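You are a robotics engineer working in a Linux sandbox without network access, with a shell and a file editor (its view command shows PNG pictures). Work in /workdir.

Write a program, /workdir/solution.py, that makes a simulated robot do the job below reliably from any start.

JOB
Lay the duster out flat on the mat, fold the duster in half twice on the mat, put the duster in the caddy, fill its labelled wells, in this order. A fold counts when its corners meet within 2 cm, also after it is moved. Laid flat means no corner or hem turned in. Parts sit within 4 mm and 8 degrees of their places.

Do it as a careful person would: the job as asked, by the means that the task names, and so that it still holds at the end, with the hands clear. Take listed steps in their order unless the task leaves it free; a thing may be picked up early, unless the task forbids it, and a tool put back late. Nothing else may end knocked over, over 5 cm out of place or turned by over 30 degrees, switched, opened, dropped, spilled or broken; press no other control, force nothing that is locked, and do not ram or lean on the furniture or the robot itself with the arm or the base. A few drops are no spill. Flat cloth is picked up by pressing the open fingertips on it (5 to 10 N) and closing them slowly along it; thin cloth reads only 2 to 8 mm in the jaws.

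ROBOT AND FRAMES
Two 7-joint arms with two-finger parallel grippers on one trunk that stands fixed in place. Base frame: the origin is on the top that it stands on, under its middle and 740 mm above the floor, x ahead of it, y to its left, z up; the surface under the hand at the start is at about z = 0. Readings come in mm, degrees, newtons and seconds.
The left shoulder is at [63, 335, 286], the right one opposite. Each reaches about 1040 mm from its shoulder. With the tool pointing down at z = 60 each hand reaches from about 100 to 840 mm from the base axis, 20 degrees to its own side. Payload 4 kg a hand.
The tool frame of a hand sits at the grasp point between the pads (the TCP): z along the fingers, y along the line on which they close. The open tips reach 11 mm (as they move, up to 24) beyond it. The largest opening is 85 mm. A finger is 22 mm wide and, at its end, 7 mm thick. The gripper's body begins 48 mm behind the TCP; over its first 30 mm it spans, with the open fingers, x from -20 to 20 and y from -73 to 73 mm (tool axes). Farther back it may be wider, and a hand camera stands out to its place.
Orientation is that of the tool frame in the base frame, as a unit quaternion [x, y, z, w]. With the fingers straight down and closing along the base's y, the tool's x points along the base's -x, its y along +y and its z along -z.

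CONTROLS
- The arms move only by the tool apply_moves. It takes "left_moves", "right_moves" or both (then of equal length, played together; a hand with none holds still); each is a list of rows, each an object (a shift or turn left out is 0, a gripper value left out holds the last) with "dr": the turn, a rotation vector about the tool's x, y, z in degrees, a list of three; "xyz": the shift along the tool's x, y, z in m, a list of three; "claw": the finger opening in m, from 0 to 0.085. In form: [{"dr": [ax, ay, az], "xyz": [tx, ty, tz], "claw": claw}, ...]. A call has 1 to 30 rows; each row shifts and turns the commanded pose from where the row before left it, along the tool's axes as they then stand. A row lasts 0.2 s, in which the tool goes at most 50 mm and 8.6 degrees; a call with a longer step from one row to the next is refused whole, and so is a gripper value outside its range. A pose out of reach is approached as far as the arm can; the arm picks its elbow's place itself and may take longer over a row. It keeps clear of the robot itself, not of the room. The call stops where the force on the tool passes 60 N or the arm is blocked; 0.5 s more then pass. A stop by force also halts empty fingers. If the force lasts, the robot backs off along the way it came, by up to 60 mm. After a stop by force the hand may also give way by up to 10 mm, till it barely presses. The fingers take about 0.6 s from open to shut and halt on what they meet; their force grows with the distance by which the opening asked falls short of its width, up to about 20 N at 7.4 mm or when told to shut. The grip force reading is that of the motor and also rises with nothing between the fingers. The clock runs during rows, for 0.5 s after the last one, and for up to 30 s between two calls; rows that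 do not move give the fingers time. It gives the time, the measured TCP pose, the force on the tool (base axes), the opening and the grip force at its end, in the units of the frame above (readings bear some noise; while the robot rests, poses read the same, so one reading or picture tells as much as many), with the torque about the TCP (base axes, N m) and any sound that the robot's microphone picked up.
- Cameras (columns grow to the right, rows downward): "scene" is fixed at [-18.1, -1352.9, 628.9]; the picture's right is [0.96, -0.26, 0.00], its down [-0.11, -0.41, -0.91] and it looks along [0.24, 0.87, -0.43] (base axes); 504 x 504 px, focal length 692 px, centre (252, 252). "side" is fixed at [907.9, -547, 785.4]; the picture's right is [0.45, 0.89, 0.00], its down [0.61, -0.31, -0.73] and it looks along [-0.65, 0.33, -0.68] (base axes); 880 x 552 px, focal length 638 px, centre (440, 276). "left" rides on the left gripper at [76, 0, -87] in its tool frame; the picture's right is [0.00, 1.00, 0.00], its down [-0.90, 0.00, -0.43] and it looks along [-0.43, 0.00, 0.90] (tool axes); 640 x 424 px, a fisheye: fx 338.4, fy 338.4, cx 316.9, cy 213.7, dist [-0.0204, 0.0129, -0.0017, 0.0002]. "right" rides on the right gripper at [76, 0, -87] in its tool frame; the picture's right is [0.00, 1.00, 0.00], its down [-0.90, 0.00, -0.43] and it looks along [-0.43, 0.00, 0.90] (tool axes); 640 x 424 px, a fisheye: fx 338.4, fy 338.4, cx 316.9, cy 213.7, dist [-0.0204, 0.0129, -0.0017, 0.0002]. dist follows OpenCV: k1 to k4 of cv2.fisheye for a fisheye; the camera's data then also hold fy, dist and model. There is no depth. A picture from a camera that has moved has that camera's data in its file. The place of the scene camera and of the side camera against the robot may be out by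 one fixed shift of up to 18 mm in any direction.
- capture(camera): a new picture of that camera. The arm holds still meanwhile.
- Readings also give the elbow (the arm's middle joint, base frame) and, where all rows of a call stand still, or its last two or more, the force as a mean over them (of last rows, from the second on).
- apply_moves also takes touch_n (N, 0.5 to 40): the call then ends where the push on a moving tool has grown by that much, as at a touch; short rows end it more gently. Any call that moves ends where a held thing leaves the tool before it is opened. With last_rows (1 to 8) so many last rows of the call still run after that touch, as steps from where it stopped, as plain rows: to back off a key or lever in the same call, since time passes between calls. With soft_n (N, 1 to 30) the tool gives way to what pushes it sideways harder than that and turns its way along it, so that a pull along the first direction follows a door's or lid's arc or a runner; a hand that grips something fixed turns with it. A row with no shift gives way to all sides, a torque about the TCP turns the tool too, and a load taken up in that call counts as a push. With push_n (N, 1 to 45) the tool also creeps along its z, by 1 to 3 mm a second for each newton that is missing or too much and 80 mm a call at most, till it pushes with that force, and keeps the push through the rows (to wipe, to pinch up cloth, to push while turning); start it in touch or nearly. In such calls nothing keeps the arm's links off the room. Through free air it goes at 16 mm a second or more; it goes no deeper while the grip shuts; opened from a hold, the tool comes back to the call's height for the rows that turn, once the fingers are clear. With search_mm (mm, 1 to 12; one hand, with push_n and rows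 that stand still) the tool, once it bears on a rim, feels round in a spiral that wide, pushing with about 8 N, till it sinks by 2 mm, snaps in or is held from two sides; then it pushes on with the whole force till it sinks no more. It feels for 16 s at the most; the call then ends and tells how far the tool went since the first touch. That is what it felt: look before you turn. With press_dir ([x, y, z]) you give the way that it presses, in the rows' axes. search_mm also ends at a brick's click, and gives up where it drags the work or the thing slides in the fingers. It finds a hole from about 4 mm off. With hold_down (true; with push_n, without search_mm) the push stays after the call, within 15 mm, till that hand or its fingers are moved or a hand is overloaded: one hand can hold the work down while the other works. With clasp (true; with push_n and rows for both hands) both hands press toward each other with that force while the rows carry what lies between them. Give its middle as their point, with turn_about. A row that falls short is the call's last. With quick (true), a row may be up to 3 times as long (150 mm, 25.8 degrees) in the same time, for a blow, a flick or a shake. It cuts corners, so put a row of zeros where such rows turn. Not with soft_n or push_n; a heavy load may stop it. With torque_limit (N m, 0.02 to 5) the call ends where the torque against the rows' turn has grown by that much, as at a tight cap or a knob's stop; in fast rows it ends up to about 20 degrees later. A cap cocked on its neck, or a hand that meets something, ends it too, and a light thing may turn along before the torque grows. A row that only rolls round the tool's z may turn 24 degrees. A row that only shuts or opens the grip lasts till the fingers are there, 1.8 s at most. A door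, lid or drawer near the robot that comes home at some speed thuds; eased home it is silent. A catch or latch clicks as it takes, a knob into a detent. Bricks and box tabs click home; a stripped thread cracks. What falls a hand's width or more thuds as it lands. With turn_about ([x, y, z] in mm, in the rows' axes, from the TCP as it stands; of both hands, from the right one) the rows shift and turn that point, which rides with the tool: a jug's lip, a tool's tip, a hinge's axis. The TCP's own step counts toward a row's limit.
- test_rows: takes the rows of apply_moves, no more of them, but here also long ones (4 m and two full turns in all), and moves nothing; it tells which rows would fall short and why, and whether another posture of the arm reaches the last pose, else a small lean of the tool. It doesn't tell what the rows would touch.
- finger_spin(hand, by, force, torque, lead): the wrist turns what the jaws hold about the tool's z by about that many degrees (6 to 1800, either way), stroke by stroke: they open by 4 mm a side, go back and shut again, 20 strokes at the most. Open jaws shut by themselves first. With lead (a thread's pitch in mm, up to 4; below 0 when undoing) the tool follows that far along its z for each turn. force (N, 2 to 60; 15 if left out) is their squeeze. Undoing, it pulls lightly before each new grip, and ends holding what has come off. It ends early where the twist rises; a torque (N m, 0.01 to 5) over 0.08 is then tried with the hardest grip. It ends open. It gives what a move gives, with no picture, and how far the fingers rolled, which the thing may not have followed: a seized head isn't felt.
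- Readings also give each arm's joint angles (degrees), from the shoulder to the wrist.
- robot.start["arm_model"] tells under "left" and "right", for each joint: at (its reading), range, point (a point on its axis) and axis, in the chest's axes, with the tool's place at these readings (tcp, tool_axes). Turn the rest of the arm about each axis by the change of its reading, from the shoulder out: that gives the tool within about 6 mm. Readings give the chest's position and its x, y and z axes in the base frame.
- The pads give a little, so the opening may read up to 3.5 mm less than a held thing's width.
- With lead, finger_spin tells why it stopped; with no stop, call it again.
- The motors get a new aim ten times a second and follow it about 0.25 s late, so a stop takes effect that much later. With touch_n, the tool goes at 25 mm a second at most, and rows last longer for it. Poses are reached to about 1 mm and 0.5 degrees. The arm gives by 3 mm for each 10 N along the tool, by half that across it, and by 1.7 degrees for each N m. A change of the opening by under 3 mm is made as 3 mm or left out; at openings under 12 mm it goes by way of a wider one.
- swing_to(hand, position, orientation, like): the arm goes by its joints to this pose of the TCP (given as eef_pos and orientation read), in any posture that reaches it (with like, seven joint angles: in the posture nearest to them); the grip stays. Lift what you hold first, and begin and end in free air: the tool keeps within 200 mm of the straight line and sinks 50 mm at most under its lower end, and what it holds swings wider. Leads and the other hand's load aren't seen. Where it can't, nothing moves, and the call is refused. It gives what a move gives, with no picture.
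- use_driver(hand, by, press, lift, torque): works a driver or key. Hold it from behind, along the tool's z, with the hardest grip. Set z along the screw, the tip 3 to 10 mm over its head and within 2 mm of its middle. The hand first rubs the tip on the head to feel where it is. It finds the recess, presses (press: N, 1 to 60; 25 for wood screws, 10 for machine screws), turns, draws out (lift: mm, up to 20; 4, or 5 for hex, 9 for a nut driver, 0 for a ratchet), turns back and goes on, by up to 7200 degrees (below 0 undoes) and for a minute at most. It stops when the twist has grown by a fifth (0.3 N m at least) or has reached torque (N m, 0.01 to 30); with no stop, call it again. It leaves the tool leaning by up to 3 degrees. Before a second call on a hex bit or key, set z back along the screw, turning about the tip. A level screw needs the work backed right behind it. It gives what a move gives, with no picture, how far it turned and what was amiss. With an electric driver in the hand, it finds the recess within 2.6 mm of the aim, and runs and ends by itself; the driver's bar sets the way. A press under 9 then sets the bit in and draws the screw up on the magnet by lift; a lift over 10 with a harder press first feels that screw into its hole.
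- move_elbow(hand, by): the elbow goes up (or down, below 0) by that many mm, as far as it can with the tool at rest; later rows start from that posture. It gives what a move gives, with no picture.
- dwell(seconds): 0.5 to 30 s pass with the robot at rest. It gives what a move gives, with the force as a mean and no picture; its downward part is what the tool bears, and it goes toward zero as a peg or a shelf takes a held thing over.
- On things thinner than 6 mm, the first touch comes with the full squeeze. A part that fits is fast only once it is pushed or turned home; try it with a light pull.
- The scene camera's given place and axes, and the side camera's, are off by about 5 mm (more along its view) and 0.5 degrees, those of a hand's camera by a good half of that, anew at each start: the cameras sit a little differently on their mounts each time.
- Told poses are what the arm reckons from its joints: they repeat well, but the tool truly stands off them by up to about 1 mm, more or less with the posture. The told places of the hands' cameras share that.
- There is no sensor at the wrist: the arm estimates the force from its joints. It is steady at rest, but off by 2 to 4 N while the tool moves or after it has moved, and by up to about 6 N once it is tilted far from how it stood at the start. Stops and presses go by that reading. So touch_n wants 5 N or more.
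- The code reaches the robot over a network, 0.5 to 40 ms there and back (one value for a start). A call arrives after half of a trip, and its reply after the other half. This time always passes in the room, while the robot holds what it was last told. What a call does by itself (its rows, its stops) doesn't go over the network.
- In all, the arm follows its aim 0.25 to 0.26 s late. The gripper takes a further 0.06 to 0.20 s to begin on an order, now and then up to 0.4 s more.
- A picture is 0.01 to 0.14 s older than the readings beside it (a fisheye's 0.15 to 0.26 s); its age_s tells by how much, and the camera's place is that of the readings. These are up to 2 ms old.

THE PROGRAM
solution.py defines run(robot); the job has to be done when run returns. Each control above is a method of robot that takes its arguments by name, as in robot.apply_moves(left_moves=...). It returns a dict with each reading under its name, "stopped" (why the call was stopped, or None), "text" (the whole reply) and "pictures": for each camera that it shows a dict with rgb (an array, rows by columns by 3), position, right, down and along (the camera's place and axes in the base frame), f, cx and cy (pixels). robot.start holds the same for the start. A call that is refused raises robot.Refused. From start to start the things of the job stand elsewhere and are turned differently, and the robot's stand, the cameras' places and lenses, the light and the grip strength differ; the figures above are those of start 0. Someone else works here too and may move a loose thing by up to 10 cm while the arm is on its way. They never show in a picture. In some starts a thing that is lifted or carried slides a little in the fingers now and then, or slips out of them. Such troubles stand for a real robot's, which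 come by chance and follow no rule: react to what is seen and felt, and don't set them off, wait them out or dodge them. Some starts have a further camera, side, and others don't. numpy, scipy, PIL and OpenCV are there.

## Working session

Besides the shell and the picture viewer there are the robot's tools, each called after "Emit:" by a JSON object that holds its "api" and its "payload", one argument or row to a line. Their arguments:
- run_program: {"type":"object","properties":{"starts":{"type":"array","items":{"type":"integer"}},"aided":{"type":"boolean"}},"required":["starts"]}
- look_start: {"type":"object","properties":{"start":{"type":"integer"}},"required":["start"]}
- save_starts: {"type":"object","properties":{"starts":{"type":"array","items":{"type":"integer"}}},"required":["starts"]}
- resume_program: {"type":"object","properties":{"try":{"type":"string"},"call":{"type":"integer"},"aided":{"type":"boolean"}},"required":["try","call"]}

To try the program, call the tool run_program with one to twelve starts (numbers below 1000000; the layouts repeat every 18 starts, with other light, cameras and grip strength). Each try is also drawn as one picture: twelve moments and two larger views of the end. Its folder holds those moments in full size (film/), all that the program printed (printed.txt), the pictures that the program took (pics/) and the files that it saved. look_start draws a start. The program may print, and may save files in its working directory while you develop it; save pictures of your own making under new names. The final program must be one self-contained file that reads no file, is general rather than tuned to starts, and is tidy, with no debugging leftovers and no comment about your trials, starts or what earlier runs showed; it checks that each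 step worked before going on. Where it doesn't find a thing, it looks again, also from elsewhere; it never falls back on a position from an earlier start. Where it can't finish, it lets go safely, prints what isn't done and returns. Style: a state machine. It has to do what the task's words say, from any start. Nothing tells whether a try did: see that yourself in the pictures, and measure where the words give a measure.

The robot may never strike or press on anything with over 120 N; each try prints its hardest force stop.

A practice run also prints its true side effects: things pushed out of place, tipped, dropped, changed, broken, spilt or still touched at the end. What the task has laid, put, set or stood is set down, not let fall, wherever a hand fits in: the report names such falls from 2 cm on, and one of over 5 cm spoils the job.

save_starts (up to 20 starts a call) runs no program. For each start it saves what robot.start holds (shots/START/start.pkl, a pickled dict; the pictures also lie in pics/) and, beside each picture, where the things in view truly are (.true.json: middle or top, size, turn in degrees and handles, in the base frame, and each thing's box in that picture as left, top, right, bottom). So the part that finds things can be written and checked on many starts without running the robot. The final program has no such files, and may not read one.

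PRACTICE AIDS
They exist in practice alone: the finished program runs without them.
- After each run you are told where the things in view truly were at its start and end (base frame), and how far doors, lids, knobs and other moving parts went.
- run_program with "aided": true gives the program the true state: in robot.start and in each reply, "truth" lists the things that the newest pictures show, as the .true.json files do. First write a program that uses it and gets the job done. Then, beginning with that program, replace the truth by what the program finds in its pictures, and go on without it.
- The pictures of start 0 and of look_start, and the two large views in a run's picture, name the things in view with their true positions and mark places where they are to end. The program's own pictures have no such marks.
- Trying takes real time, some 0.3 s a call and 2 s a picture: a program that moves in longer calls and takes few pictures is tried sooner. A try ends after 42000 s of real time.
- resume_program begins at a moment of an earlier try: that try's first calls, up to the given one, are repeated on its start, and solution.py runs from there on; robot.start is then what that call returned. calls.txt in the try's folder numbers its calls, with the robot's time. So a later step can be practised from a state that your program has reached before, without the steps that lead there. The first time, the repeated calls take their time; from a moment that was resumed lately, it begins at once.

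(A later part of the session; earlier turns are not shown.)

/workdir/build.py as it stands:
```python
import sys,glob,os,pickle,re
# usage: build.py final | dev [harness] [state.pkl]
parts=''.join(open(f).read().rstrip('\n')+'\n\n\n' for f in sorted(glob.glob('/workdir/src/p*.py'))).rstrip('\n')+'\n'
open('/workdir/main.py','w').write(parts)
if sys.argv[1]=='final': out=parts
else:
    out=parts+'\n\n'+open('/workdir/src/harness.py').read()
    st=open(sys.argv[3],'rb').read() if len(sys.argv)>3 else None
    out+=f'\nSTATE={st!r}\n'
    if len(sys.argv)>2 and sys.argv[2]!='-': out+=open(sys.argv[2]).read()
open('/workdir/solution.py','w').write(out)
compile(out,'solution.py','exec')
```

Emit:
{"api": "run_program", "payload": {
  "starts": [45,46,47,48,49,50,51,52,53,54,55,56],
  "aided": true
}}

```text
start 45: the program ran to its end; ended at 378 s after 211 calls; force stops 0; side effects: none; picture: runs/151_start45/film.png
truly, at the start (base frame, mm): duster middle [409.0, -511.0, 17.0], its own corners [[263.0, -524.0, 12.0], [407.0, -664.0, 5.0], [523.0, -552.0, 5.0], [393.0, -367.0, 5.0]], 35% lying open; mat top [110.0, -103.0, 2.0], turned 45.0 degrees; caddy top [407.0, -510.0, 4.0], turned 45.0 degrees; caddy middle [434.0, -483.0, 13.0], turned -45.0 degrees; tool oil dropper middle [206.0, -420.0, 54.0], turned -105.0 degrees; polish tin middle [362.0, -257.0, 23.0], turned 96.0 degrees; grease stick middle [258.0, -356.0, 40.0], turned -135.0 degrees; round brush middle [316.0, -374.0, 53.0], turned -57.0 degrees; spark plug socket middle [641.0, -624.0, 32.0], turned -66.0 degrees; deep twenty-four socket middle [584.0, -682.0, 33.0], turned -57.0 degrees; short thirty-two socket middle [524.0, -744.0, 19.0], turned 151.0 degrees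; drive adaptor middle [705.0, -565.0, 20.0], turned -58.0 degrees
truly, at the end (base frame, mm): duster middle [416.0, -505.0, 9.0], its own corners [[427.0, -379.0, 7.0], [421.0, -382.0, 7.0], [417.0, -387.0, 10.0], [421.0, -387.0, 5.0]], 26% lying open; mat top [110.0, -103.0, 2.0], turned 45.0 degrees; caddy top [409.0, -508.0, 4.0], turned 44.0 degrees; caddy middle [437.0, -481.0, 13.0], turned -46.0 degrees; tool oil dropper middle [464.0, -335.0, 58.0], turned -170.0 degrees; polish tin middle [507.0, -381.0, 27.0], turned 83.0 degrees; grease stick middle [550.0, -426.0, 44.0], turned -29.0 degrees; round brush middle [586.0, -462.0, 57.0], turned -80.0 degrees; deep twenty-four socket middle [584.0, -682.0, 33.0], turned -57.0 degrees; spark plug socket middle [641.0, -624.0, 32.0], turned -66.0 degrees; short thirty-two socket middle [524.0, -744.0, 19.0], turned 151.0 degrees; tall socket extension middle [638.0, -740.0, 63.0], turned -75.0 degrees; drive adaptor middle [705.0, -565.0, 20.0], turned -58.0 degrees; deep eighteen socket middle [576.0, -797.0, 33.0], turned 165.0 degrees; deep twenty-seven socket middle [698.0, -679.0, 33.0], turned -60.0 degrees; short twenty-four socket middle [756.0, -619.0, 19.0], turned 175.0 degrees
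The job is done.

start 46: the program ran to its end; ended at 378 s after 212 calls; force stops 0; side effects: none; picture: runs/151_start46/film.png
truly, at the start (base frame, mm): duster middle [475.0, -422.0, 17.0], its own corners [[329.0, -411.0, 12.0], [450.0, -572.0, 5.0], [582.0, -480.0, 5.0], [482.0, -276.0, 5.0]], 34% lying open; mat top [110.0, -103.0, 2.0], turned 45.0 degrees; caddy top [473.0, -420.0, 4.0], turned 36.0 degrees; caddy middle [505.0, -398.0, 13.0], turned -54.0 degrees; tool oil dropper middle [239.0, -440.0, 54.0], turned -92.0 degrees; polish tin middle [356.0, -237.0, 23.0], turned -18.0 degrees; grease stick middle [458.0, -188.0, 40.0], turned -69.0 degrees; round brush middle [283.0, -365.0, 53.0], turned -75.0 degrees; deep twenty-four socket middle [584.0, -682.0, 33.0], turned -57.0 degrees; short thirty-two socket middle [524.0, -744.0, 19.0], turned 151.0 degrees; spark plug socket middle [641.0, -624.0, 32.0], turned -66.0 degrees; tall socket extension middle [638.0, -740.0, 63.0], turned -75.0 degrees; deep eighteen socket middle [576.0, -797.0, 33.0], turned 165.0 degrees; drive adaptor middle [705.0, -565.0, 20.0], turned -58.0 degrees; deep twenty-seven socket middle [698.0, -679.0, 33.0], turned -60.0 degrees
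truly, at the end (base frame, mm): duster middle [478.0, -417.0, 9.0], its own corners [[495.0, -290.0, 7.0], [498.0, -296.0, 9.0], [492.0, -302.0, 11.0], [490.0, -298.0, 5.0]], 26% lying open; mat top [110.0, -103.0, 2.0], turned 45.0 degrees; caddy top [473.0, -420.0, 4.0], turned 35.0 degrees; caddy middle [505.0, -398.0, 13.0], turned -55.0 degrees; tool oil dropper middle [552.0, -258.0, 58.0], turned -109.0 degrees; polish tin middle [590.0, -309.0, 27.0], turned -49.0 degrees; grease stick middle [625.0, -359.0, 44.0], turned -97.0 degrees; round brush middle [654.0, -401.0, 57.0], turned -130.0 degrees; spark plug socket middle [641.0, -624.0, 32.0], turned -66.0 degrees; drive adaptor middle [705.0, -565.0, 20.0], turned -58.0 degrees; deep twenty-four socket middle [584.0, -682.0, 33.0], turned -57.0 degrees; deep twenty-seven socket middle [698.0, -679.0, 33.0], turned -60.0 degrees; tall socket extension middle [638.0, -740.0, 63.0], turned -75.0 degrees; short thirty-two socket middle [524.0, -744.0, 19.0], turned 151.0 degrees; short twenty-four socket middle [756.0, -619.0, 19.0], turned 175.0 degrees; deep eighteen socket middle [576.0, -797.0, 33.0], turned 165.0 degrees
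The job is done.

start 47: the program ran to its end; ended at 432 s after 256 calls; force stops 0; side effects: none; picture: runs/151_start47/film.png
truly, at the start (base frame, mm): duster middle [464.0, -454.0, 17.0], its own corners [[320.0, -486.0, 12.0], [483.0, -606.0, 5.0], [583.0, -480.0, 5.0], [428.0, -313.0, 5.0]], 35% lying open; mat top [110.0, -103.0, 2.0], turned 45.0 degrees; caddy top [461.0, -454.0, 4.0], turned 52.0 degrees; caddy middle [485.0, -423.0, 13.0], turned -38.0 degrees; tool oil dropper middle [174.0, -433.0, 54.0], turned -163.0 degrees; polish tin middle [370.0, -238.0, 23.0], turned 126.0 degrees; grease stick middle [277.0, -375.0, 40.0], turned 76.0 degrees; round brush middle [311.0, -289.0, 53.0], turned -53.0 degrees; deep twenty-four socket middle [584.0, -682.0, 33.0], turned -57.0 degrees; spark plug socket middle [641.0, -624.0, 32.0], turned -66.0 degrees; short thirty-two socket middle [524.0, -744.0, 19.0], turned 151.0 degrees; tall socket extension middle [638.0, -740.0, 63.0], turned -75.0 degrees; drive adaptor middle [705.0, -565.0, 20.0], turned -58.0 degrees; deep eighteen socket middle [576.0, -797.0, 33.0], turned 165.0 degrees; deep twenty-seven socket middle [698.0, -679.0, 33.0], turned -60.0 degrees; short twenty-four socket middle [756.0, -619.0, 19.0], turned 175.0 degrees
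truly, at the end (base frame, mm): duster middle [469.0, -449.0, 9.0], its own corners [[462.0, -324.0, 7.0], [460.0, -326.0, 9.0], [455.0, -332.0, 11.0], [458.0, -332.0, 5.0]], 26% lying open; mat top [110.0, -103.0, 2.0], turned 45.0 degrees; caddy top [462.0, -454.0, 4.0], turned 52.0 degrees; caddy middle [486.0, -424.0, 13.0], turned -38.0 degrees; tool oil dropper middle [492.0, -276.0, 58.0], turned 117.0 degrees; polish tin middle [543.0, -316.0, 27.0], turned 124.0 degrees; grease stick middle [590.0, -352.0, 44.0], turned 53.0 degrees; round brush middle [631.0, -384.0, 57.0], turned -90.0 degrees; spark plug socket middle [641.0, -624.0, 32.0], turned -66.0 degrees; deep twenty-four socket middle [584.0, -682.0, 33.0], turned -57.0 degrees; drive adaptor middle [705.0, -565.0, 20.0], turned -58.0 degrees; short thirty-two socket middle [524.0, -744.0, 19.0], turned 151.0 degrees; tall socket extension middle [638.0, -740.0, 63.0], turned -75.0 degrees; deep twenty-seven socket middle [698.0, -679.0, 33.0], turned -60.0 degrees; short twenty-four socket middle [756.0, -619.0, 19.0], turned 175.0 degrees; deep eighteen socket middle [576.0, -797.0, 33.0], turned 165.0 degrees
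park: the polish is not in the hand
The job is done.

start 48: the program ran to its end; ended at 374 s after 215 calls; force stops 0; side effects: none; picture: runs/151_start48/film.png
truly, at the start (base frame, mm): duster middle [470.0, -455.0, 17.0], its own corners [[325.0, -478.0, 12.0], [479.0, -608.0, 5.0], [587.0, -488.0, 5.0], [443.0, -312.0, 5.0]], 35% lying open; mat top [110.0, -103.0, 2.0], turned 45.0 degrees; caddy top [468.0, -454.0, 4.0], turned 49.0 degrees; caddy middle [493.0, -425.0, 13.0], turned -41.0 degrees; tool oil dropper middle [431.0, -216.0, 54.0], turned -153.0 degrees; polish tin middle [358.0, -268.0, 23.0], turned -32.0 degrees; grease stick middle [248.0, -443.0, 40.0], turned -13.0 degrees; round brush middle [284.0, -373.0, 53.0], turned -13.0 degrees; spark plug socket middle [641.0, -624.0, 32.0], turned -66.0 degrees; deep twenty-four socket middle [584.0, -682.0, 33.0], turned -57.0 degrees; short thirty-two socket middle [524.0, -744.0, 19.0], turned 151.0 degrees; drive adaptor middle [705.0, -565.0, 20.0], turned -58.0 degrees; tall socket extension middle [638.0, -740.0, 63.0], turned -75.0 degrees; deep twenty-seven socket middle [698.0, -679.0, 33.0], turned -60.0 degrees; deep eighteen socket middle [576.0, -797.0, 33.0], turned 165.0 degrees; short twenty-four socket middle [756.0, -619.0, 19.0], turned 175.0 degrees
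truly, at the end (base frame, mm): duster middle [473.0, -454.0, 9.0], its own corners [[470.0, -328.0, 7.0], [471.0, -329.0, 9.0], [467.0, -337.0, 11.0], [464.0, -337.0, 5.0]], 26% lying open; mat top [110.0, -103.0, 2.0], turned 45.0 degrees; caddy top [468.0, -455.0, 4.0], turned 48.0 degrees; caddy middle [494.0, -425.0, 13.0], turned -42.0 degrees; tool oil dropper middle [509.0, -279.0, 58.0], turned -166.0 degrees; polish tin middle [556.0, -321.0, 27.0], turned -20.0 degrees; grease stick middle [601.0, -360.0, 44.0], turned -29.0 degrees; round brush middle [641.0, -394.0, 57.0], turned -42.0 degrees; spark plug socket middle [641.0, -624.0, 32.0], turned -66.0 degrees; deep twenty-four socket middle [584.0, -682.0, 33.0], turned -57.0 degrees; drive adaptor middle [705.0, -565.0, 20.0], turned -58.0 degrees; short thirty-two socket middle [524.0, -744.0, 19.0], turned 151.0 degrees; tall socket extension middle [638.0, -740.0, 63.0], turned -75.0 degrees; deep twenty-seven socket middle [698.0, -679.0, 33.0], turned -60.0 degrees; short twenty-four socket middle [756.0, -619.0, 19.0], turned 175.0 degrees; deep eighteen socket middle [576.0, -797.0, 33.0], turned 165.0 degrees
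fill: the polish is not in the hand
The job is done.

start 49: the program ran to its end; ended at 453 s after 243 calls; force stops 0; side effects: none; picture: runs/151_start49/film.png
truly, at the start (base frame, mm): duster middle [440.0, -480.0, 17.0], its own corners [[293.0, -486.0, 12.0], [431.0, -633.0, 5.0], [552.0, -527.0, 5.0], [430.0, -335.0, 5.0]], 35% lying open; mat top [110.0, -103.0, 2.0], turned 45.0 degrees; caddy top [438.0, -479.0, 4.0], turned 42.0 degrees; caddy middle [467.0, -453.0, 13.0], turned -48.0 degrees; tool oil dropper middle [213.0, -437.0, 54.0], turned 8.0 degrees; polish tin middle [357.0, -204.0, 24.0], turned -16.0 degrees; grease stick middle [252.0, -367.0, 40.0], turned -11.0 degrees; round brush middle [354.0, -317.0, 53.0], turned -47.0 degrees; deep twenty-four socket middle [584.0, -682.0, 33.0], turned -57.0 degrees; short thirty-two socket middle [524.0, -744.0, 19.0], turned 151.0 degrees; spark plug socket middle [641.0, -624.0, 32.0], turned -66.0 degrees; tall socket extension middle [638.0, -740.0, 63.0], turned -75.0 degrees; deep eighteen socket middle [576.0, -797.0, 33.0], turned 165.0 degrees; deep twenty-seven socket middle [698.0, -679.0, 33.0], turned -60.0 degrees; drive adaptor middle [705.0, -565.0, 20.0], turned -58.0 degrees; short twenty-four socket middle [756.0, -619.0, 19.0], turned 175.0 degrees
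truly, at the end (base frame, mm): duster middle [443.0, -478.0, 9.0], its own corners [[455.0, -351.0, 8.0], [457.0, -355.0, 9.0], [453.0, -362.0, 12.0], [449.0, -360.0, 5.0]], 26% lying open; mat top [110.0, -103.0, 2.0], turned 45.0 degrees; caddy top [436.0, -478.0, 4.0], turned 42.0 degrees; caddy middle [466.0, -452.0, 13.0], turned -48.0 degrees; tool oil dropper middle [499.0, -308.0, 58.0], turned -44.0 degrees; polish tin middle [541.0, -354.0, 27.0], turned -39.0 degrees; grease stick middle [580.0, -401.0, 44.0], turned 87.0 degrees; round brush middle [614.0, -438.0, 57.0], turned -72.0 degrees; spark plug socket middle [641.0, -624.0, 32.0], turned -66.0 degrees; deep twenty-four socket middle [584.0, -682.0, 33.0], turned -57.0 degrees; drive adaptor middle [705.0, -565.0, 20.0], turned -58.0 degrees; short thirty-two socket middle [524.0, -744.0, 19.0], turned 151.0 degrees; tall socket extension middle [638.0, -740.0, 63.0], turned -75.0 degrees; deep twenty-seven socket middle [698.0, -679.0, 33.0], turned -60.0 degrees; deep eighteen socket middle [576.0, -797.0, 33.0], turned 165.0 degrees; short twenty-four socket middle [756.0, -619.0, 19.0], turned 175.0 degrees
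park: a move was stopped: stopped in row 10 (right hand): the held thing left the tool; the commanded pose is now the measured one
park: the oil is not in the hand
The job is done.

start 50: the program ran to its end; ended at 408 s after 224 calls; force stops 0; side effects: none; picture: runs/151_start50/film.png
truly, at the start (base frame, mm): duster middle [434.0, -515.0, 17.0], its own corners [[290.0, -540.0, 12.0], [447.0, -667.0, 5.0], [553.0, -546.0, 5.0], [405.0, -372.0, 5.0]], 35% lying open; mat top [110.0, -103.0, 2.0], turned 45.0 degrees; caddy top [432.0, -514.0, 4.0], turned 50.0 degrees; caddy middle [457.0, -484.0, 13.0], turned -40.0 degrees; tool oil dropper middle [188.0, -400.0, 54.0], turned 135.0 degrees; polish tin middle [336.0, -277.0, 23.0], turned -133.0 degrees; grease stick middle [244.0, -361.0, 40.0], turned 47.0 degrees; round brush middle [297.0, -336.0, 53.0], turned -26.0 degrees; deep twenty-four socket middle [584.0, -682.0, 33.0], turned -57.0 degrees; spark plug socket middle [641.0, -624.0, 32.0], turned -66.0 degrees; short thirty-two socket middle [524.0, -744.0, 19.0], turned 151.0 degrees; drive adaptor middle [705.0, -565.0, 20.0], turned -58.0 degrees; tall socket extension middle [638.0, -740.0, 63.0], turned -75.0 degrees
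truly, at the end (base frame, mm): duster middle [438.0, -512.0, 9.0], its own corners [[432.0, -386.0, 8.0], [434.0, -387.0, 9.0], [430.0, -394.0, 11.0], [428.0, -394.0, 5.0]], 26% lying open; mat top [110.0, -103.0, 2.0], turned 45.0 degrees; caddy top [432.0, -514.0, 4.0], turned 50.0 degrees; caddy middle [457.0, -485.0, 13.0], turned -40.0 degrees; tool oil dropper middle [469.0, -338.0, 58.0], turned 75.0 degrees; polish tin middle [517.0, -379.0, 27.0], turned -134.0 degrees; grease stick middle [563.0, -418.0, 44.0], turned 159.0 degrees; round brush middle [603.0, -451.0, 57.0], turned -59.0 degrees; deep twenty-four socket middle [584.0, -682.0, 33.0], turned -57.0 degrees; spark plug socket middle [641.0, -624.0, 32.0], turned -66.0 degrees; short thirty-two socket middle [524.0, -744.0, 19.0], turned 151.0 degrees; tall socket extension middle [638.0, -740.0, 63.0], turned -75.0 degrees; drive adaptor middle [705.0, -565.0, 20.0], turned -58.0 degrees; deep twenty-seven socket middle [698.0, -679.0, 33.0], turned -60.0 degrees; deep eighteen socket middle [576.0, -797.0, 33.0], turned 165.0 degrees; short twenty-four socket middle [756.0, -619.0, 19.0], turned 175.0 degrees
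park: a move was stopped: stopped in row 7 (right hand): the held thing left the tool; the commanded pose is now the measured one
The job is done.

start 51: the program ran to its end; ended at 435 s after 228 calls; force stops 0; side effects: none; picture: runs/151_start51/film.png
truly, at the start (base frame, mm): duster middle [387.0, -528.0, 17.0], its own corners [[241.0, -531.0, 12.0], [377.0, -680.0, 5.0], [499.0, -575.0, 5.0], [379.0, -382.0, 5.0]], 34% lying open; mat top [110.0, -103.0, 2.0], turned 45.0 degrees; caddy top [385.0, -526.0, 4.0], turned 41.0 degrees; caddy middle [414.0, -501.0, 13.0], turned -49.0 degrees; tool oil dropper middle [220.0, -458.0, 54.0], turned -64.0 degrees; polish tin middle [426.0, -239.0, 23.0], turned 106.0 degrees; grease stick middle [262.0, -380.0, 40.0], turned -72.0 degrees; round brush middle [301.0, -332.0, 53.0], turned -40.0 degrees; deep twenty-four socket middle [584.0, -682.0, 33.0], turned -57.0 degrees; spark plug socket middle [641.0, -624.0, 32.0], turned -66.0 degrees; short thirty-two socket middle [524.0, -744.0, 19.0], turned 151.0 degrees; tall socket extension middle [638.0, -740.0, 63.0], turned -75.0 degrees; deep eighteen socket middle [576.0, -797.0, 33.0], turned 165.0 degrees; drive adaptor middle [705.0, -565.0, 20.0], turned -58.0 degrees
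truly, at the end (base frame, mm): duster middle [391.0, -526.0, 9.0], its own corners [[399.0, -402.0, 6.0], [400.0, -403.0, 8.0], [396.0, -408.0, 11.0], [392.0, -408.0, 5.0]], 26% lying open; mat top [110.0, -103.0, 2.0], turned 45.0 degrees; caddy top [386.0, -525.0, 4.0], turned 41.0 degrees; caddy middle [416.0, -499.0, 13.0], turned -49.0 degrees; tool oil dropper middle [451.0, -354.0, 58.0], turned -81.0 degrees; polish tin middle [492.0, -403.0, 27.0], turned 39.0 degrees; grease stick middle [532.0, -450.0, 44.0], turned -124.0 degrees; round brush middle [565.0, -489.0, 57.0], turned -28.0 degrees; deep twenty-four socket middle [584.0, -682.0, 33.0], turned -57.0 degrees; short thirty-two socket middle [524.0, -744.0, 19.0], turned 151.0 degrees; spark plug socket middle [641.0, -624.0, 32.0], turned -66.0 degrees; tall socket extension middle [638.0, -740.0, 63.0], turned -75.0 degrees; deep eighteen socket middle [576.0, -797.0, 33.0], turned 165.0 degrees; drive adaptor middle [705.0, -565.0, 20.0], turned -58.0 degrees; deep twenty-seven socket middle [698.0, -679.0, 33.0], turned -60.0 degrees; short twenty-four socket middle [756.0, -619.0, 19.0], turned 175.0 degrees
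park: a move was stopped: stopped in row 6 (right hand): the held thing left the tool; the commanded pose is now the measured one
The job is done.

start 52: the program ran to its end; ended at 395 s after 220 calls; force stops 0; side effects: none; picture: runs/151_start52/film.png
truly, at the start (base frame, mm): duster middle [471.0, -451.0, 17.0], its own corners [[329.0, -489.0, 12.0], [496.0, -602.0, 5.0], [591.0, -472.0, 5.0], [430.0, -312.0, 5.0]], 35% lying open; mat top [110.0, -103.0, 2.0], turned 45.0 degrees; caddy top [469.0, -450.0, 4.0], turned 55.0 degrees; caddy middle [491.0, -419.0, 13.0], turned -35.0 degrees; tool oil dropper middle [200.0, -504.0, 54.0], turned -159.0 degrees; polish tin middle [381.0, -212.0, 23.0], turned 88.0 degrees; grease stick middle [316.0, -273.0, 40.0], turned 41.0 degrees; round brush middle [230.0, -375.0, 53.0], turned -62.0 degrees; deep twenty-four socket middle [584.0, -682.0, 33.0], turned -57.0 degrees; short thirty-two socket middle [524.0, -744.0, 19.0], turned 151.0 degrees; spark plug socket middle [641.0, -624.0, 32.0], turned -66.0 degrees; tall socket extension middle [638.0, -740.0, 63.0], turned -75.0 degrees; deep eighteen socket middle [576.0, -797.0, 33.0], turned 165.0 degrees; drive adaptor middle [705.0, -565.0, 20.0], turned -58.0 degrees
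truly, at the end (base frame, mm): duster middle [475.0, -443.0, 9.0], its own corners [[455.0, -318.0, 7.0], [454.0, -322.0, 9.0], [450.0, -330.0, 11.0], [453.0, -326.0, 5.0]], 26% lying open; mat top [110.0, -103.0, 2.0], turned 45.0 degrees; caddy top [468.0, -450.0, 4.0], turned 54.0 degrees; caddy middle [491.0, -418.0, 13.0], turned -36.0 degrees; tool oil dropper middle [491.0, -271.0, 58.0], turned 170.0 degrees; polish tin middle [543.0, -308.0, 27.0], turned 64.0 degrees; grease stick middle [593.0, -343.0, 44.0], turned 11.0 degrees; round brush middle [634.0, -373.0, 57.0], turned -98.0 degrees; spark plug socket middle [641.0, -624.0, 32.0], turned -66.0 degrees; deep twenty-four socket middle [584.0, -682.0, 33.0], turned -57.0 degrees; drive adaptor middle [705.0, -565.0, 20.0], turned -58.0 degrees; short thirty-two socket middle [524.0, -744.0, 19.0], turned 151.0 degrees; tall socket extension middle [638.0, -740.0, 63.0], turned -75.0 degrees; deep twenty-seven socket middle [698.0, -679.0, 33.0], turned -60.0 degrees; short twenty-four socket middle [756.0, -619.0, 19.0], turned 175.0 degrees; deep eighteen socket middle [576.0, -797.0, 33.0], turned 165.0 degrees
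park: a move was stopped: stopped in row 10 (right hand): the held thing left the tool; the commanded pose is now the measured one
The job is done.

start 53: the program ran to its end; ended at 476 s after 243 calls; force stops 0; side effects: none; picture: runs/151_start53/film.png
truly, at the start (base frame, mm): duster middle [392.0, -500.0, 17.0], its own corners [[250.0, -464.0, 12.0], [342.0, -644.0, 5.0], [488.0, -576.0, 5.0], [424.0, -358.0, 5.0]], 35% lying open; mat top [110.0, -103.0, 2.0], turned 45.0 degrees; caddy top [391.0, -498.0, 4.0], turned 26.0 degrees; caddy middle [426.0, -481.0, 13.0], turned -64.0 degrees; tool oil dropper middle [174.0, -446.0, 54.0], turned -126.0 degrees; polish tin middle [429.0, -174.0, 23.0], turned 28.0 degrees; grease stick middle [225.0, -372.0, 40.0], turned 145.0 degrees; round brush middle [353.0, -272.0, 53.0], turned -18.0 degrees; deep twenty-four socket middle [584.0, -682.0, 33.0], turned -57.0 degrees; spark plug socket middle [641.0, -624.0, 32.0], turned -66.0 degrees; short thirty-two socket middle [524.0, -744.0, 19.0], turned 151.0 degrees; tall socket extension middle [638.0, -740.0, 63.0], turned -75.0 degrees; drive adaptor middle [705.0, -565.0, 20.0], turned -58.0 degrees; deep eighteen socket middle [576.0, -797.0, 33.0], turned 165.0 degrees; deep twenty-seven socket middle [698.0, -679.0, 33.0], turned -60.0 degrees; short twenty-four socket middle [756.0, -619.0, 19.0], turned 175.0 degrees
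truly, at the end (base frame, mm): duster middle [396.0, -497.0, 9.0], its own corners [[437.0, -377.0, 7.0], [441.0, -381.0, 8.0], [436.0, -388.0, 12.0], [432.0, -385.0, 5.0]], 26% lying open; mat top [110.0, -103.0, 2.0], turned 45.0 degrees; caddy top [391.0, -498.0, 4.0], turned 26.0 degrees; caddy middle [426.0, -481.0, 13.0], turned -64.0 degrees; tool oil dropper middle [497.0, -352.0, 58.0], turned -178.0 degrees; polish tin middle [524.0, -409.0, 27.0], turned 6.0 degrees; grease stick middle [552.0, -463.0, 44.0], turned -98.0 degrees; round brush middle [574.0, -510.0, 57.0], turned -61.0 degrees; deep twenty-four socket middle [584.0, -682.0, 33.0], turned -57.0 degrees; spark plug socket middle [641.0, -624.0, 32.0], turned -66.0 degrees; short thirty-two socket middle [524.0, -744.0, 19.0], turned 151.0 degrees; tall socket extension middle [638.0, -740.0, 63.0], turned -75.0 degrees; drive adaptor middle [705.0, -565.0, 20.0], turned -58.0 degrees; deep eighteen socket middle [576.0, -797.0, 33.0], turned 165.0 degrees; deep twenty-seven socket middle [698.0, -679.0, 33.0], turned -60.0 degrees; short twenty-four socket middle [756.0, -619.0, 19.0], turned 175.0 degrees
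The job is done.

start 54: the program ran to its end; ended at 344 s after 196 calls; force stops 0; side effects: none; picture: runs/151_start54/film.png
truly, at the start (base frame, mm): duster middle [408.0, -481.0, 17.0], its own corners [[262.0, -501.0, 12.0], [414.0, -634.0, 5.0], [525.0, -516.0, 5.0], [384.0, -338.0, 5.0]], 34% lying open; mat top [110.0, -103.0, 2.0], turned 45.0 degrees; caddy top [405.0, -480.0, 4.0], turned 48.0 degrees; caddy middle [432.0, -451.0, 13.0], turned -42.0 degrees; tool oil dropper middle [211.0, -404.0, 54.0], turned 60.0 degrees; polish tin middle [324.0, -250.0, 24.0], turned -98.0 degrees; grease stick middle [433.0, -179.0, 40.0], turned -55.0 degrees; round brush middle [310.0, -349.0, 53.0], turned -49.0 degrees; deep twenty-four socket middle [584.0, -682.0, 33.0], turned -57.0 degrees; short thirty-two socket middle [524.0, -744.0, 19.0], turned 151.0 degrees; spark plug socket middle [641.0, -624.0, 32.0], turned -66.0 degrees; tall socket extension middle [638.0, -740.0, 63.0], turned -75.0 degrees; deep eighteen socket middle [576.0, -797.0, 33.0], turned 165.0 degrees; drive adaptor middle [705.0, -565.0, 20.0], turned -58.0 degrees; deep twenty-seven socket middle [698.0, -679.0, 33.0], turned -60.0 degrees
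truly, at the end (base frame, mm): duster middle [417.0, -473.0, 9.0], its own corners [[415.0, -347.0, 7.0], [414.0, -349.0, 8.0], [406.0, -358.0, 11.0], [414.0, -354.0, 5.0]], 26% lying open; mat top [110.0, -103.0, 2.0], turned 45.0 degrees; caddy top [408.0, -476.0, 4.0], turned 47.0 degrees; caddy middle [434.0, -448.0, 13.0], turned -43.0 degrees; tool oil dropper middle [453.0, -301.0, 58.0], turned -4.0 degrees; polish tin middle [499.0, -344.0, 27.0], turned -89.0 degrees; grease stick middle [544.0, -385.0, 44.0], turned -67.0 degrees; round brush middle [582.0, -421.0, 57.0], turned -63.0 degrees; deep twenty-four socket middle [584.0, -682.0, 33.0], turned -57.0 degrees; spark plug socket middle [641.0, -624.0, 32.0], turned -66.0 degrees; short thirty-two socket middle [524.0, -744.0, 19.0], turned 151.0 degrees; drive adaptor middle [705.0, -565.0, 20.0], turned -58.0 degrees; tall socket extension middle [638.0, -740.0, 63.0], turned -75.0 degrees; deep twenty-seven socket middle [698.0, -679.0, 33.0], turned -60.0 degrees; deep eighteen socket middle [576.0, -797.0, 33.0], turned 165.0 degrees; short twenty-four socket middle [756.0, -619.0, 19.0], turned 175.0 degrees
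The job is done.

start 55: the program ran to its end; ended at 386 s after 212 calls; force stops 0; side effects: none; picture: runs/151_start55/film.png
truly, at the start (base frame, mm): duster middle [382.0, -490.0, 17.0], its own corners [[236.0, -496.0, 12.0], [374.0, -643.0, 5.0], [495.0, -536.0, 5.0], [372.0, -345.0, 5.0]], 35% lying open; mat top [110.0, -103.0, 2.0], turned 45.0 degrees; caddy top [380.0, -489.0, 4.0], turned 42.0 degrees; caddy middle [409.0, -463.0, 13.0], turned -48.0 degrees; tool oil dropper middle [330.0, -268.0, 54.0], turned 175.0 degrees; polish tin middle [479.0, -222.0, 23.0], turned -167.0 degrees; grease stick middle [225.0, -404.0, 40.0], turned 19.0 degrees; round brush middle [272.0, -333.0, 53.0], turned -34.0 degrees; spark plug socket middle [641.0, -623.0, 32.0], turned -66.0 degrees; deep twenty-four socket middle [585.0, -682.0, 33.0], turned -57.0 degrees; drive adaptor middle [705.0, -565.0, 20.0], turned -58.0 degrees; short thirty-two socket middle [524.0, -744.0, 19.0], turned 151.0 degrees; tall socket extension middle [639.0, -740.0, 63.0], turned -75.0 degrees; deep twenty-seven socket middle [699.0, -679.0, 33.0], turned -60.0 degrees; deep eighteen socket middle [576.0, -797.0, 33.0], turned 165.0 degrees; short twenty-four socket middle [756.0, -619.0, 19.0], turned 175.0 degrees
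truly, at the end (base frame, mm): duster middle [390.0, -485.0, 9.0], its own corners [[396.0, -356.0, 7.0], [408.0, -363.0, 8.0], [396.0, -371.0, 12.0], [394.0, -364.0, 5.0]], 27% lying open; mat top [110.0, -103.0, 2.0], turned 45.0 degrees; caddy top [379.0, -488.0, 4.0], turned 42.0 degrees; caddy middle [408.0, -462.0, 13.0], turned -48.0 degrees; tool oil dropper middle [439.0, -317.0, 58.0], turned 134.0 degrees; polish tin middle [481.0, -364.0, 27.0], turned 176.0 degrees; grease stick middle [524.0, -410.0, 44.0], turned -155.0 degrees; round brush middle [558.0, -448.0, 57.0], turned -54.0 degrees; deep twenty-four socket middle [585.0, -682.0, 33.0], turned -57.0 degrees; spark plug socket middle [641.0, -623.0, 32.0], turned -66.0 degrees; short thirty-two socket middle [524.0, -744.0, 19.0], turned 151.0 degrees; tall socket extension middle [639.0, -740.0, 63.0], turned -75.0 degrees; drive adaptor middle [705.0, -565.0, 20.0], turned -58.0 degrees; deep eighteen socket middle [576.0, -797.0, 33.0], turned 165.0 degrees; deep twenty-seven socket middle [699.0, -679.0, 33.0], turned -60.0 degrees; short twenty-four socket middle [756.0, -619.0, 19.0], turned 175.0 degrees
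The job is done.

start 56: the program ran to its end; ended at 459 s after 248 calls; force stops 0; side effects: none; picture: runs/151_start56/film.png
truly, at the start (base frame, mm): duster middle [370.0, -532.0, 17.0], its own corners [[224.0, -544.0, 12.0], [368.0, -685.0, 5.0], [484.0, -574.0, 5.0], [354.0, -388.0, 5.0]], 35% lying open; mat top [110.0, -103.0, 2.0], turned 45.0 degrees; caddy top [368.0, -531.0, 4.0], turned 44.0 degrees; caddy middle [395.0, -504.0, 13.0], turned -46.0 degrees; tool oil dropper middle [241.0, -413.0, 54.0], turned 10.0 degrees; polish tin middle [388.0, -253.0, 23.0], turned 132.0 degrees; grease stick middle [215.0, -357.0, 40.0], turned 127.0 degrees; round brush middle [288.0, -325.0, 53.0], turned -67.0 degrees; deep twenty-four socket middle [584.0, -682.0, 33.0], turned -57.0 degrees; spark plug socket middle [641.0, -624.0, 32.0], turned -66.0 degrees; short thirty-two socket middle [524.0, -744.0, 19.0], turned 151.0 degrees; tall socket extension middle [638.0, -740.0, 63.0], turned -75.0 degrees; deep eighteen socket middle [576.0, -797.0, 33.0], turned 165.0 degrees; deep twenty-seven socket middle [698.0, -679.0, 33.0], turned -60.0 degrees; drive adaptor middle [705.0, -565.0, 20.0], turned -58.0 degrees; short twenty-four socket middle [756.0, -619.0, 19.0], turned 175.0 degrees
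truly, at the end (base frame, mm): duster middle [377.0, -525.0, 9.0], its own corners [[379.0, -398.0, 6.0], [379.0, -402.0, 8.0], [376.0, -411.0, 11.0], [381.0, -406.0, 5.0]], 26% lying open; mat top [110.0, -103.0, 2.0], turned 45.0 degrees; caddy top [368.0, -530.0, 4.0], turned 44.0 degrees; caddy middle [397.0, -503.0, 13.0], turned -46.0 degrees; tool oil dropper middle [423.0, -357.0, 58.0], turned 0.0 degrees; polish tin middle [467.0, -402.0, 27.0], turned 74.0 degrees; grease stick middle [509.0, -447.0, 44.0], turned -118.0 degrees; round brush middle [545.0, -484.0, 57.0], turned -105.0 degrees; deep twenty-four socket middle [584.0, -682.0, 33.0], turned -57.0 degrees; short thirty-two socket middle [524.0, -744.0, 19.0], turned 151.0 degrees; spark plug socket middle [641.0, -624.0, 32.0], turned -66.0 degrees; tall socket extension middle [638.0, -740.0, 63.0], turned -75.0 degrees; deep eighteen socket middle [576.0, -797.0, 33.0], turned 165.0 degrees; drive adaptor middle [705.0, -565.0, 20.0], turned -58.0 degrees; deep twenty-seven socket middle [698.0, -679.0, 33.0], turned -60.0 degrees; short twenty-four socket middle [756.0, -619.0, 19.0], turned 175.0 degrees
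park: a move was stopped: stopped in row 17 (right hand): the held thing left the tool; the commanded pose is now the measured one
fill: a move was stopped: stopped in row 13 (right hand): the held thing left the tool; the commanded pose is now the measured one
The job is done.
```

```bash
cd /workdir; python res.py 151 | cut -c1-500
```

```text
151_start45 wells 4 mat A[-16, 60] [[5,-6,1],[8,-7,3],[10,5,-1]] 12/13 end [[6,-2,0],[13,-1,3],[10,2,-2]] 13/13
151_start46 wells 4 mat A[-11, 59] [[2,-3,1],[3,-3,3],[7,8,-1]] 13/13 end [[2,7,2],[11,7,4],[9,3,-2]] 12/13
151_start47 wells 4 <park#11 the polish is not in the hand> mat A[-13, 59] [[3,-4,3],[7,-4,6],[9,5,-1]] 10/11 end [[3,0,2],[11,1,4],[9,3,-2]] 11/11
151_start48 wells 4 mat A[-9, 57] [[-2,-1,1],[2,1,3],[9,7,-2]] 13/13 <fill#146 the polish is not in the hand> end [[0,1,2],[8,4,4],[10,2,-2]] 11/11
151_start49 wells 4 <park#12 row 10 (right hand): the held thing left the> <park#69 the oil is not in the hand> mat A[-9, 62] [[2,-3,1],[3,0,3],[10,7,-2]] 13/13 end [[2,5,1],[10,7,4],[11,2,-3]] 11/12
151_start50 wells 4 <park#11 row 7 (right hand): the held thing left the > mat A[-8, 59] [[-1,0,1],[2,0,4],[9,7,-2]] 12/13 end [[0,2,1],[7,4,3],[9,3,-3]] 9/10
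151_start51 wells 4 <park#12 row 6 (right hand): the held thing left the > mat A[-15, 62] [[1,-1,4],[5,2,6],[10,5,-1]] 11/12 end [[0,1,2],[6,2,5],[9,-1,-1]] 9/10
151_start52 wells 4 <park#12 row 10 (right hand): the held thing left the> mat A[-14, 64] [[3,-5,0],[6,-5,2],[8,8,-2]] 14/14 end [[4,2,2],[12,5,4],[7,4,-2]] 13/14
151_start53 wells 4 mat A[-9, 57] [[-4,2,0],[0,5,4],[8,8,-2]] 14/14 end [[0,6,1],[8,7,5],[9,2,-2]] 11/12
151_start54 wells 4 mat A[-8, 59] [[2,-5,0],[9,-3,4],[6,5,-2]] 11/11 end [[2,1,1],[14,2,4],[6,4,-2]] 14/15
151_start55 wells 4 mat A[-7, 61] [[-6,10,0],[-1,1,3],[4,7,-2]] 11/11 end [[-4,14,1],[10,11,5],[7,4,-2]] 15/16
151_start56 wells 4 <park#12 row 17 (right hand): the held thing left the> mat A[-11, 54] [[1,-2,2],[6,2,6],[5,12,0]] 14/14 <fill#177 row 13 (right hand): the held thing left the> end [[3,3,2],[12,7,5],[5,7,-1]] 13/14
```

```bash
cd /workdir && cp -r src keep/src_151 && python build.py final && wc -l solution.py && (python -m pyflakes solution.py 2>&1 | head)
```

```text
1811 solution.py
python3.13: No module named pyflakes
```

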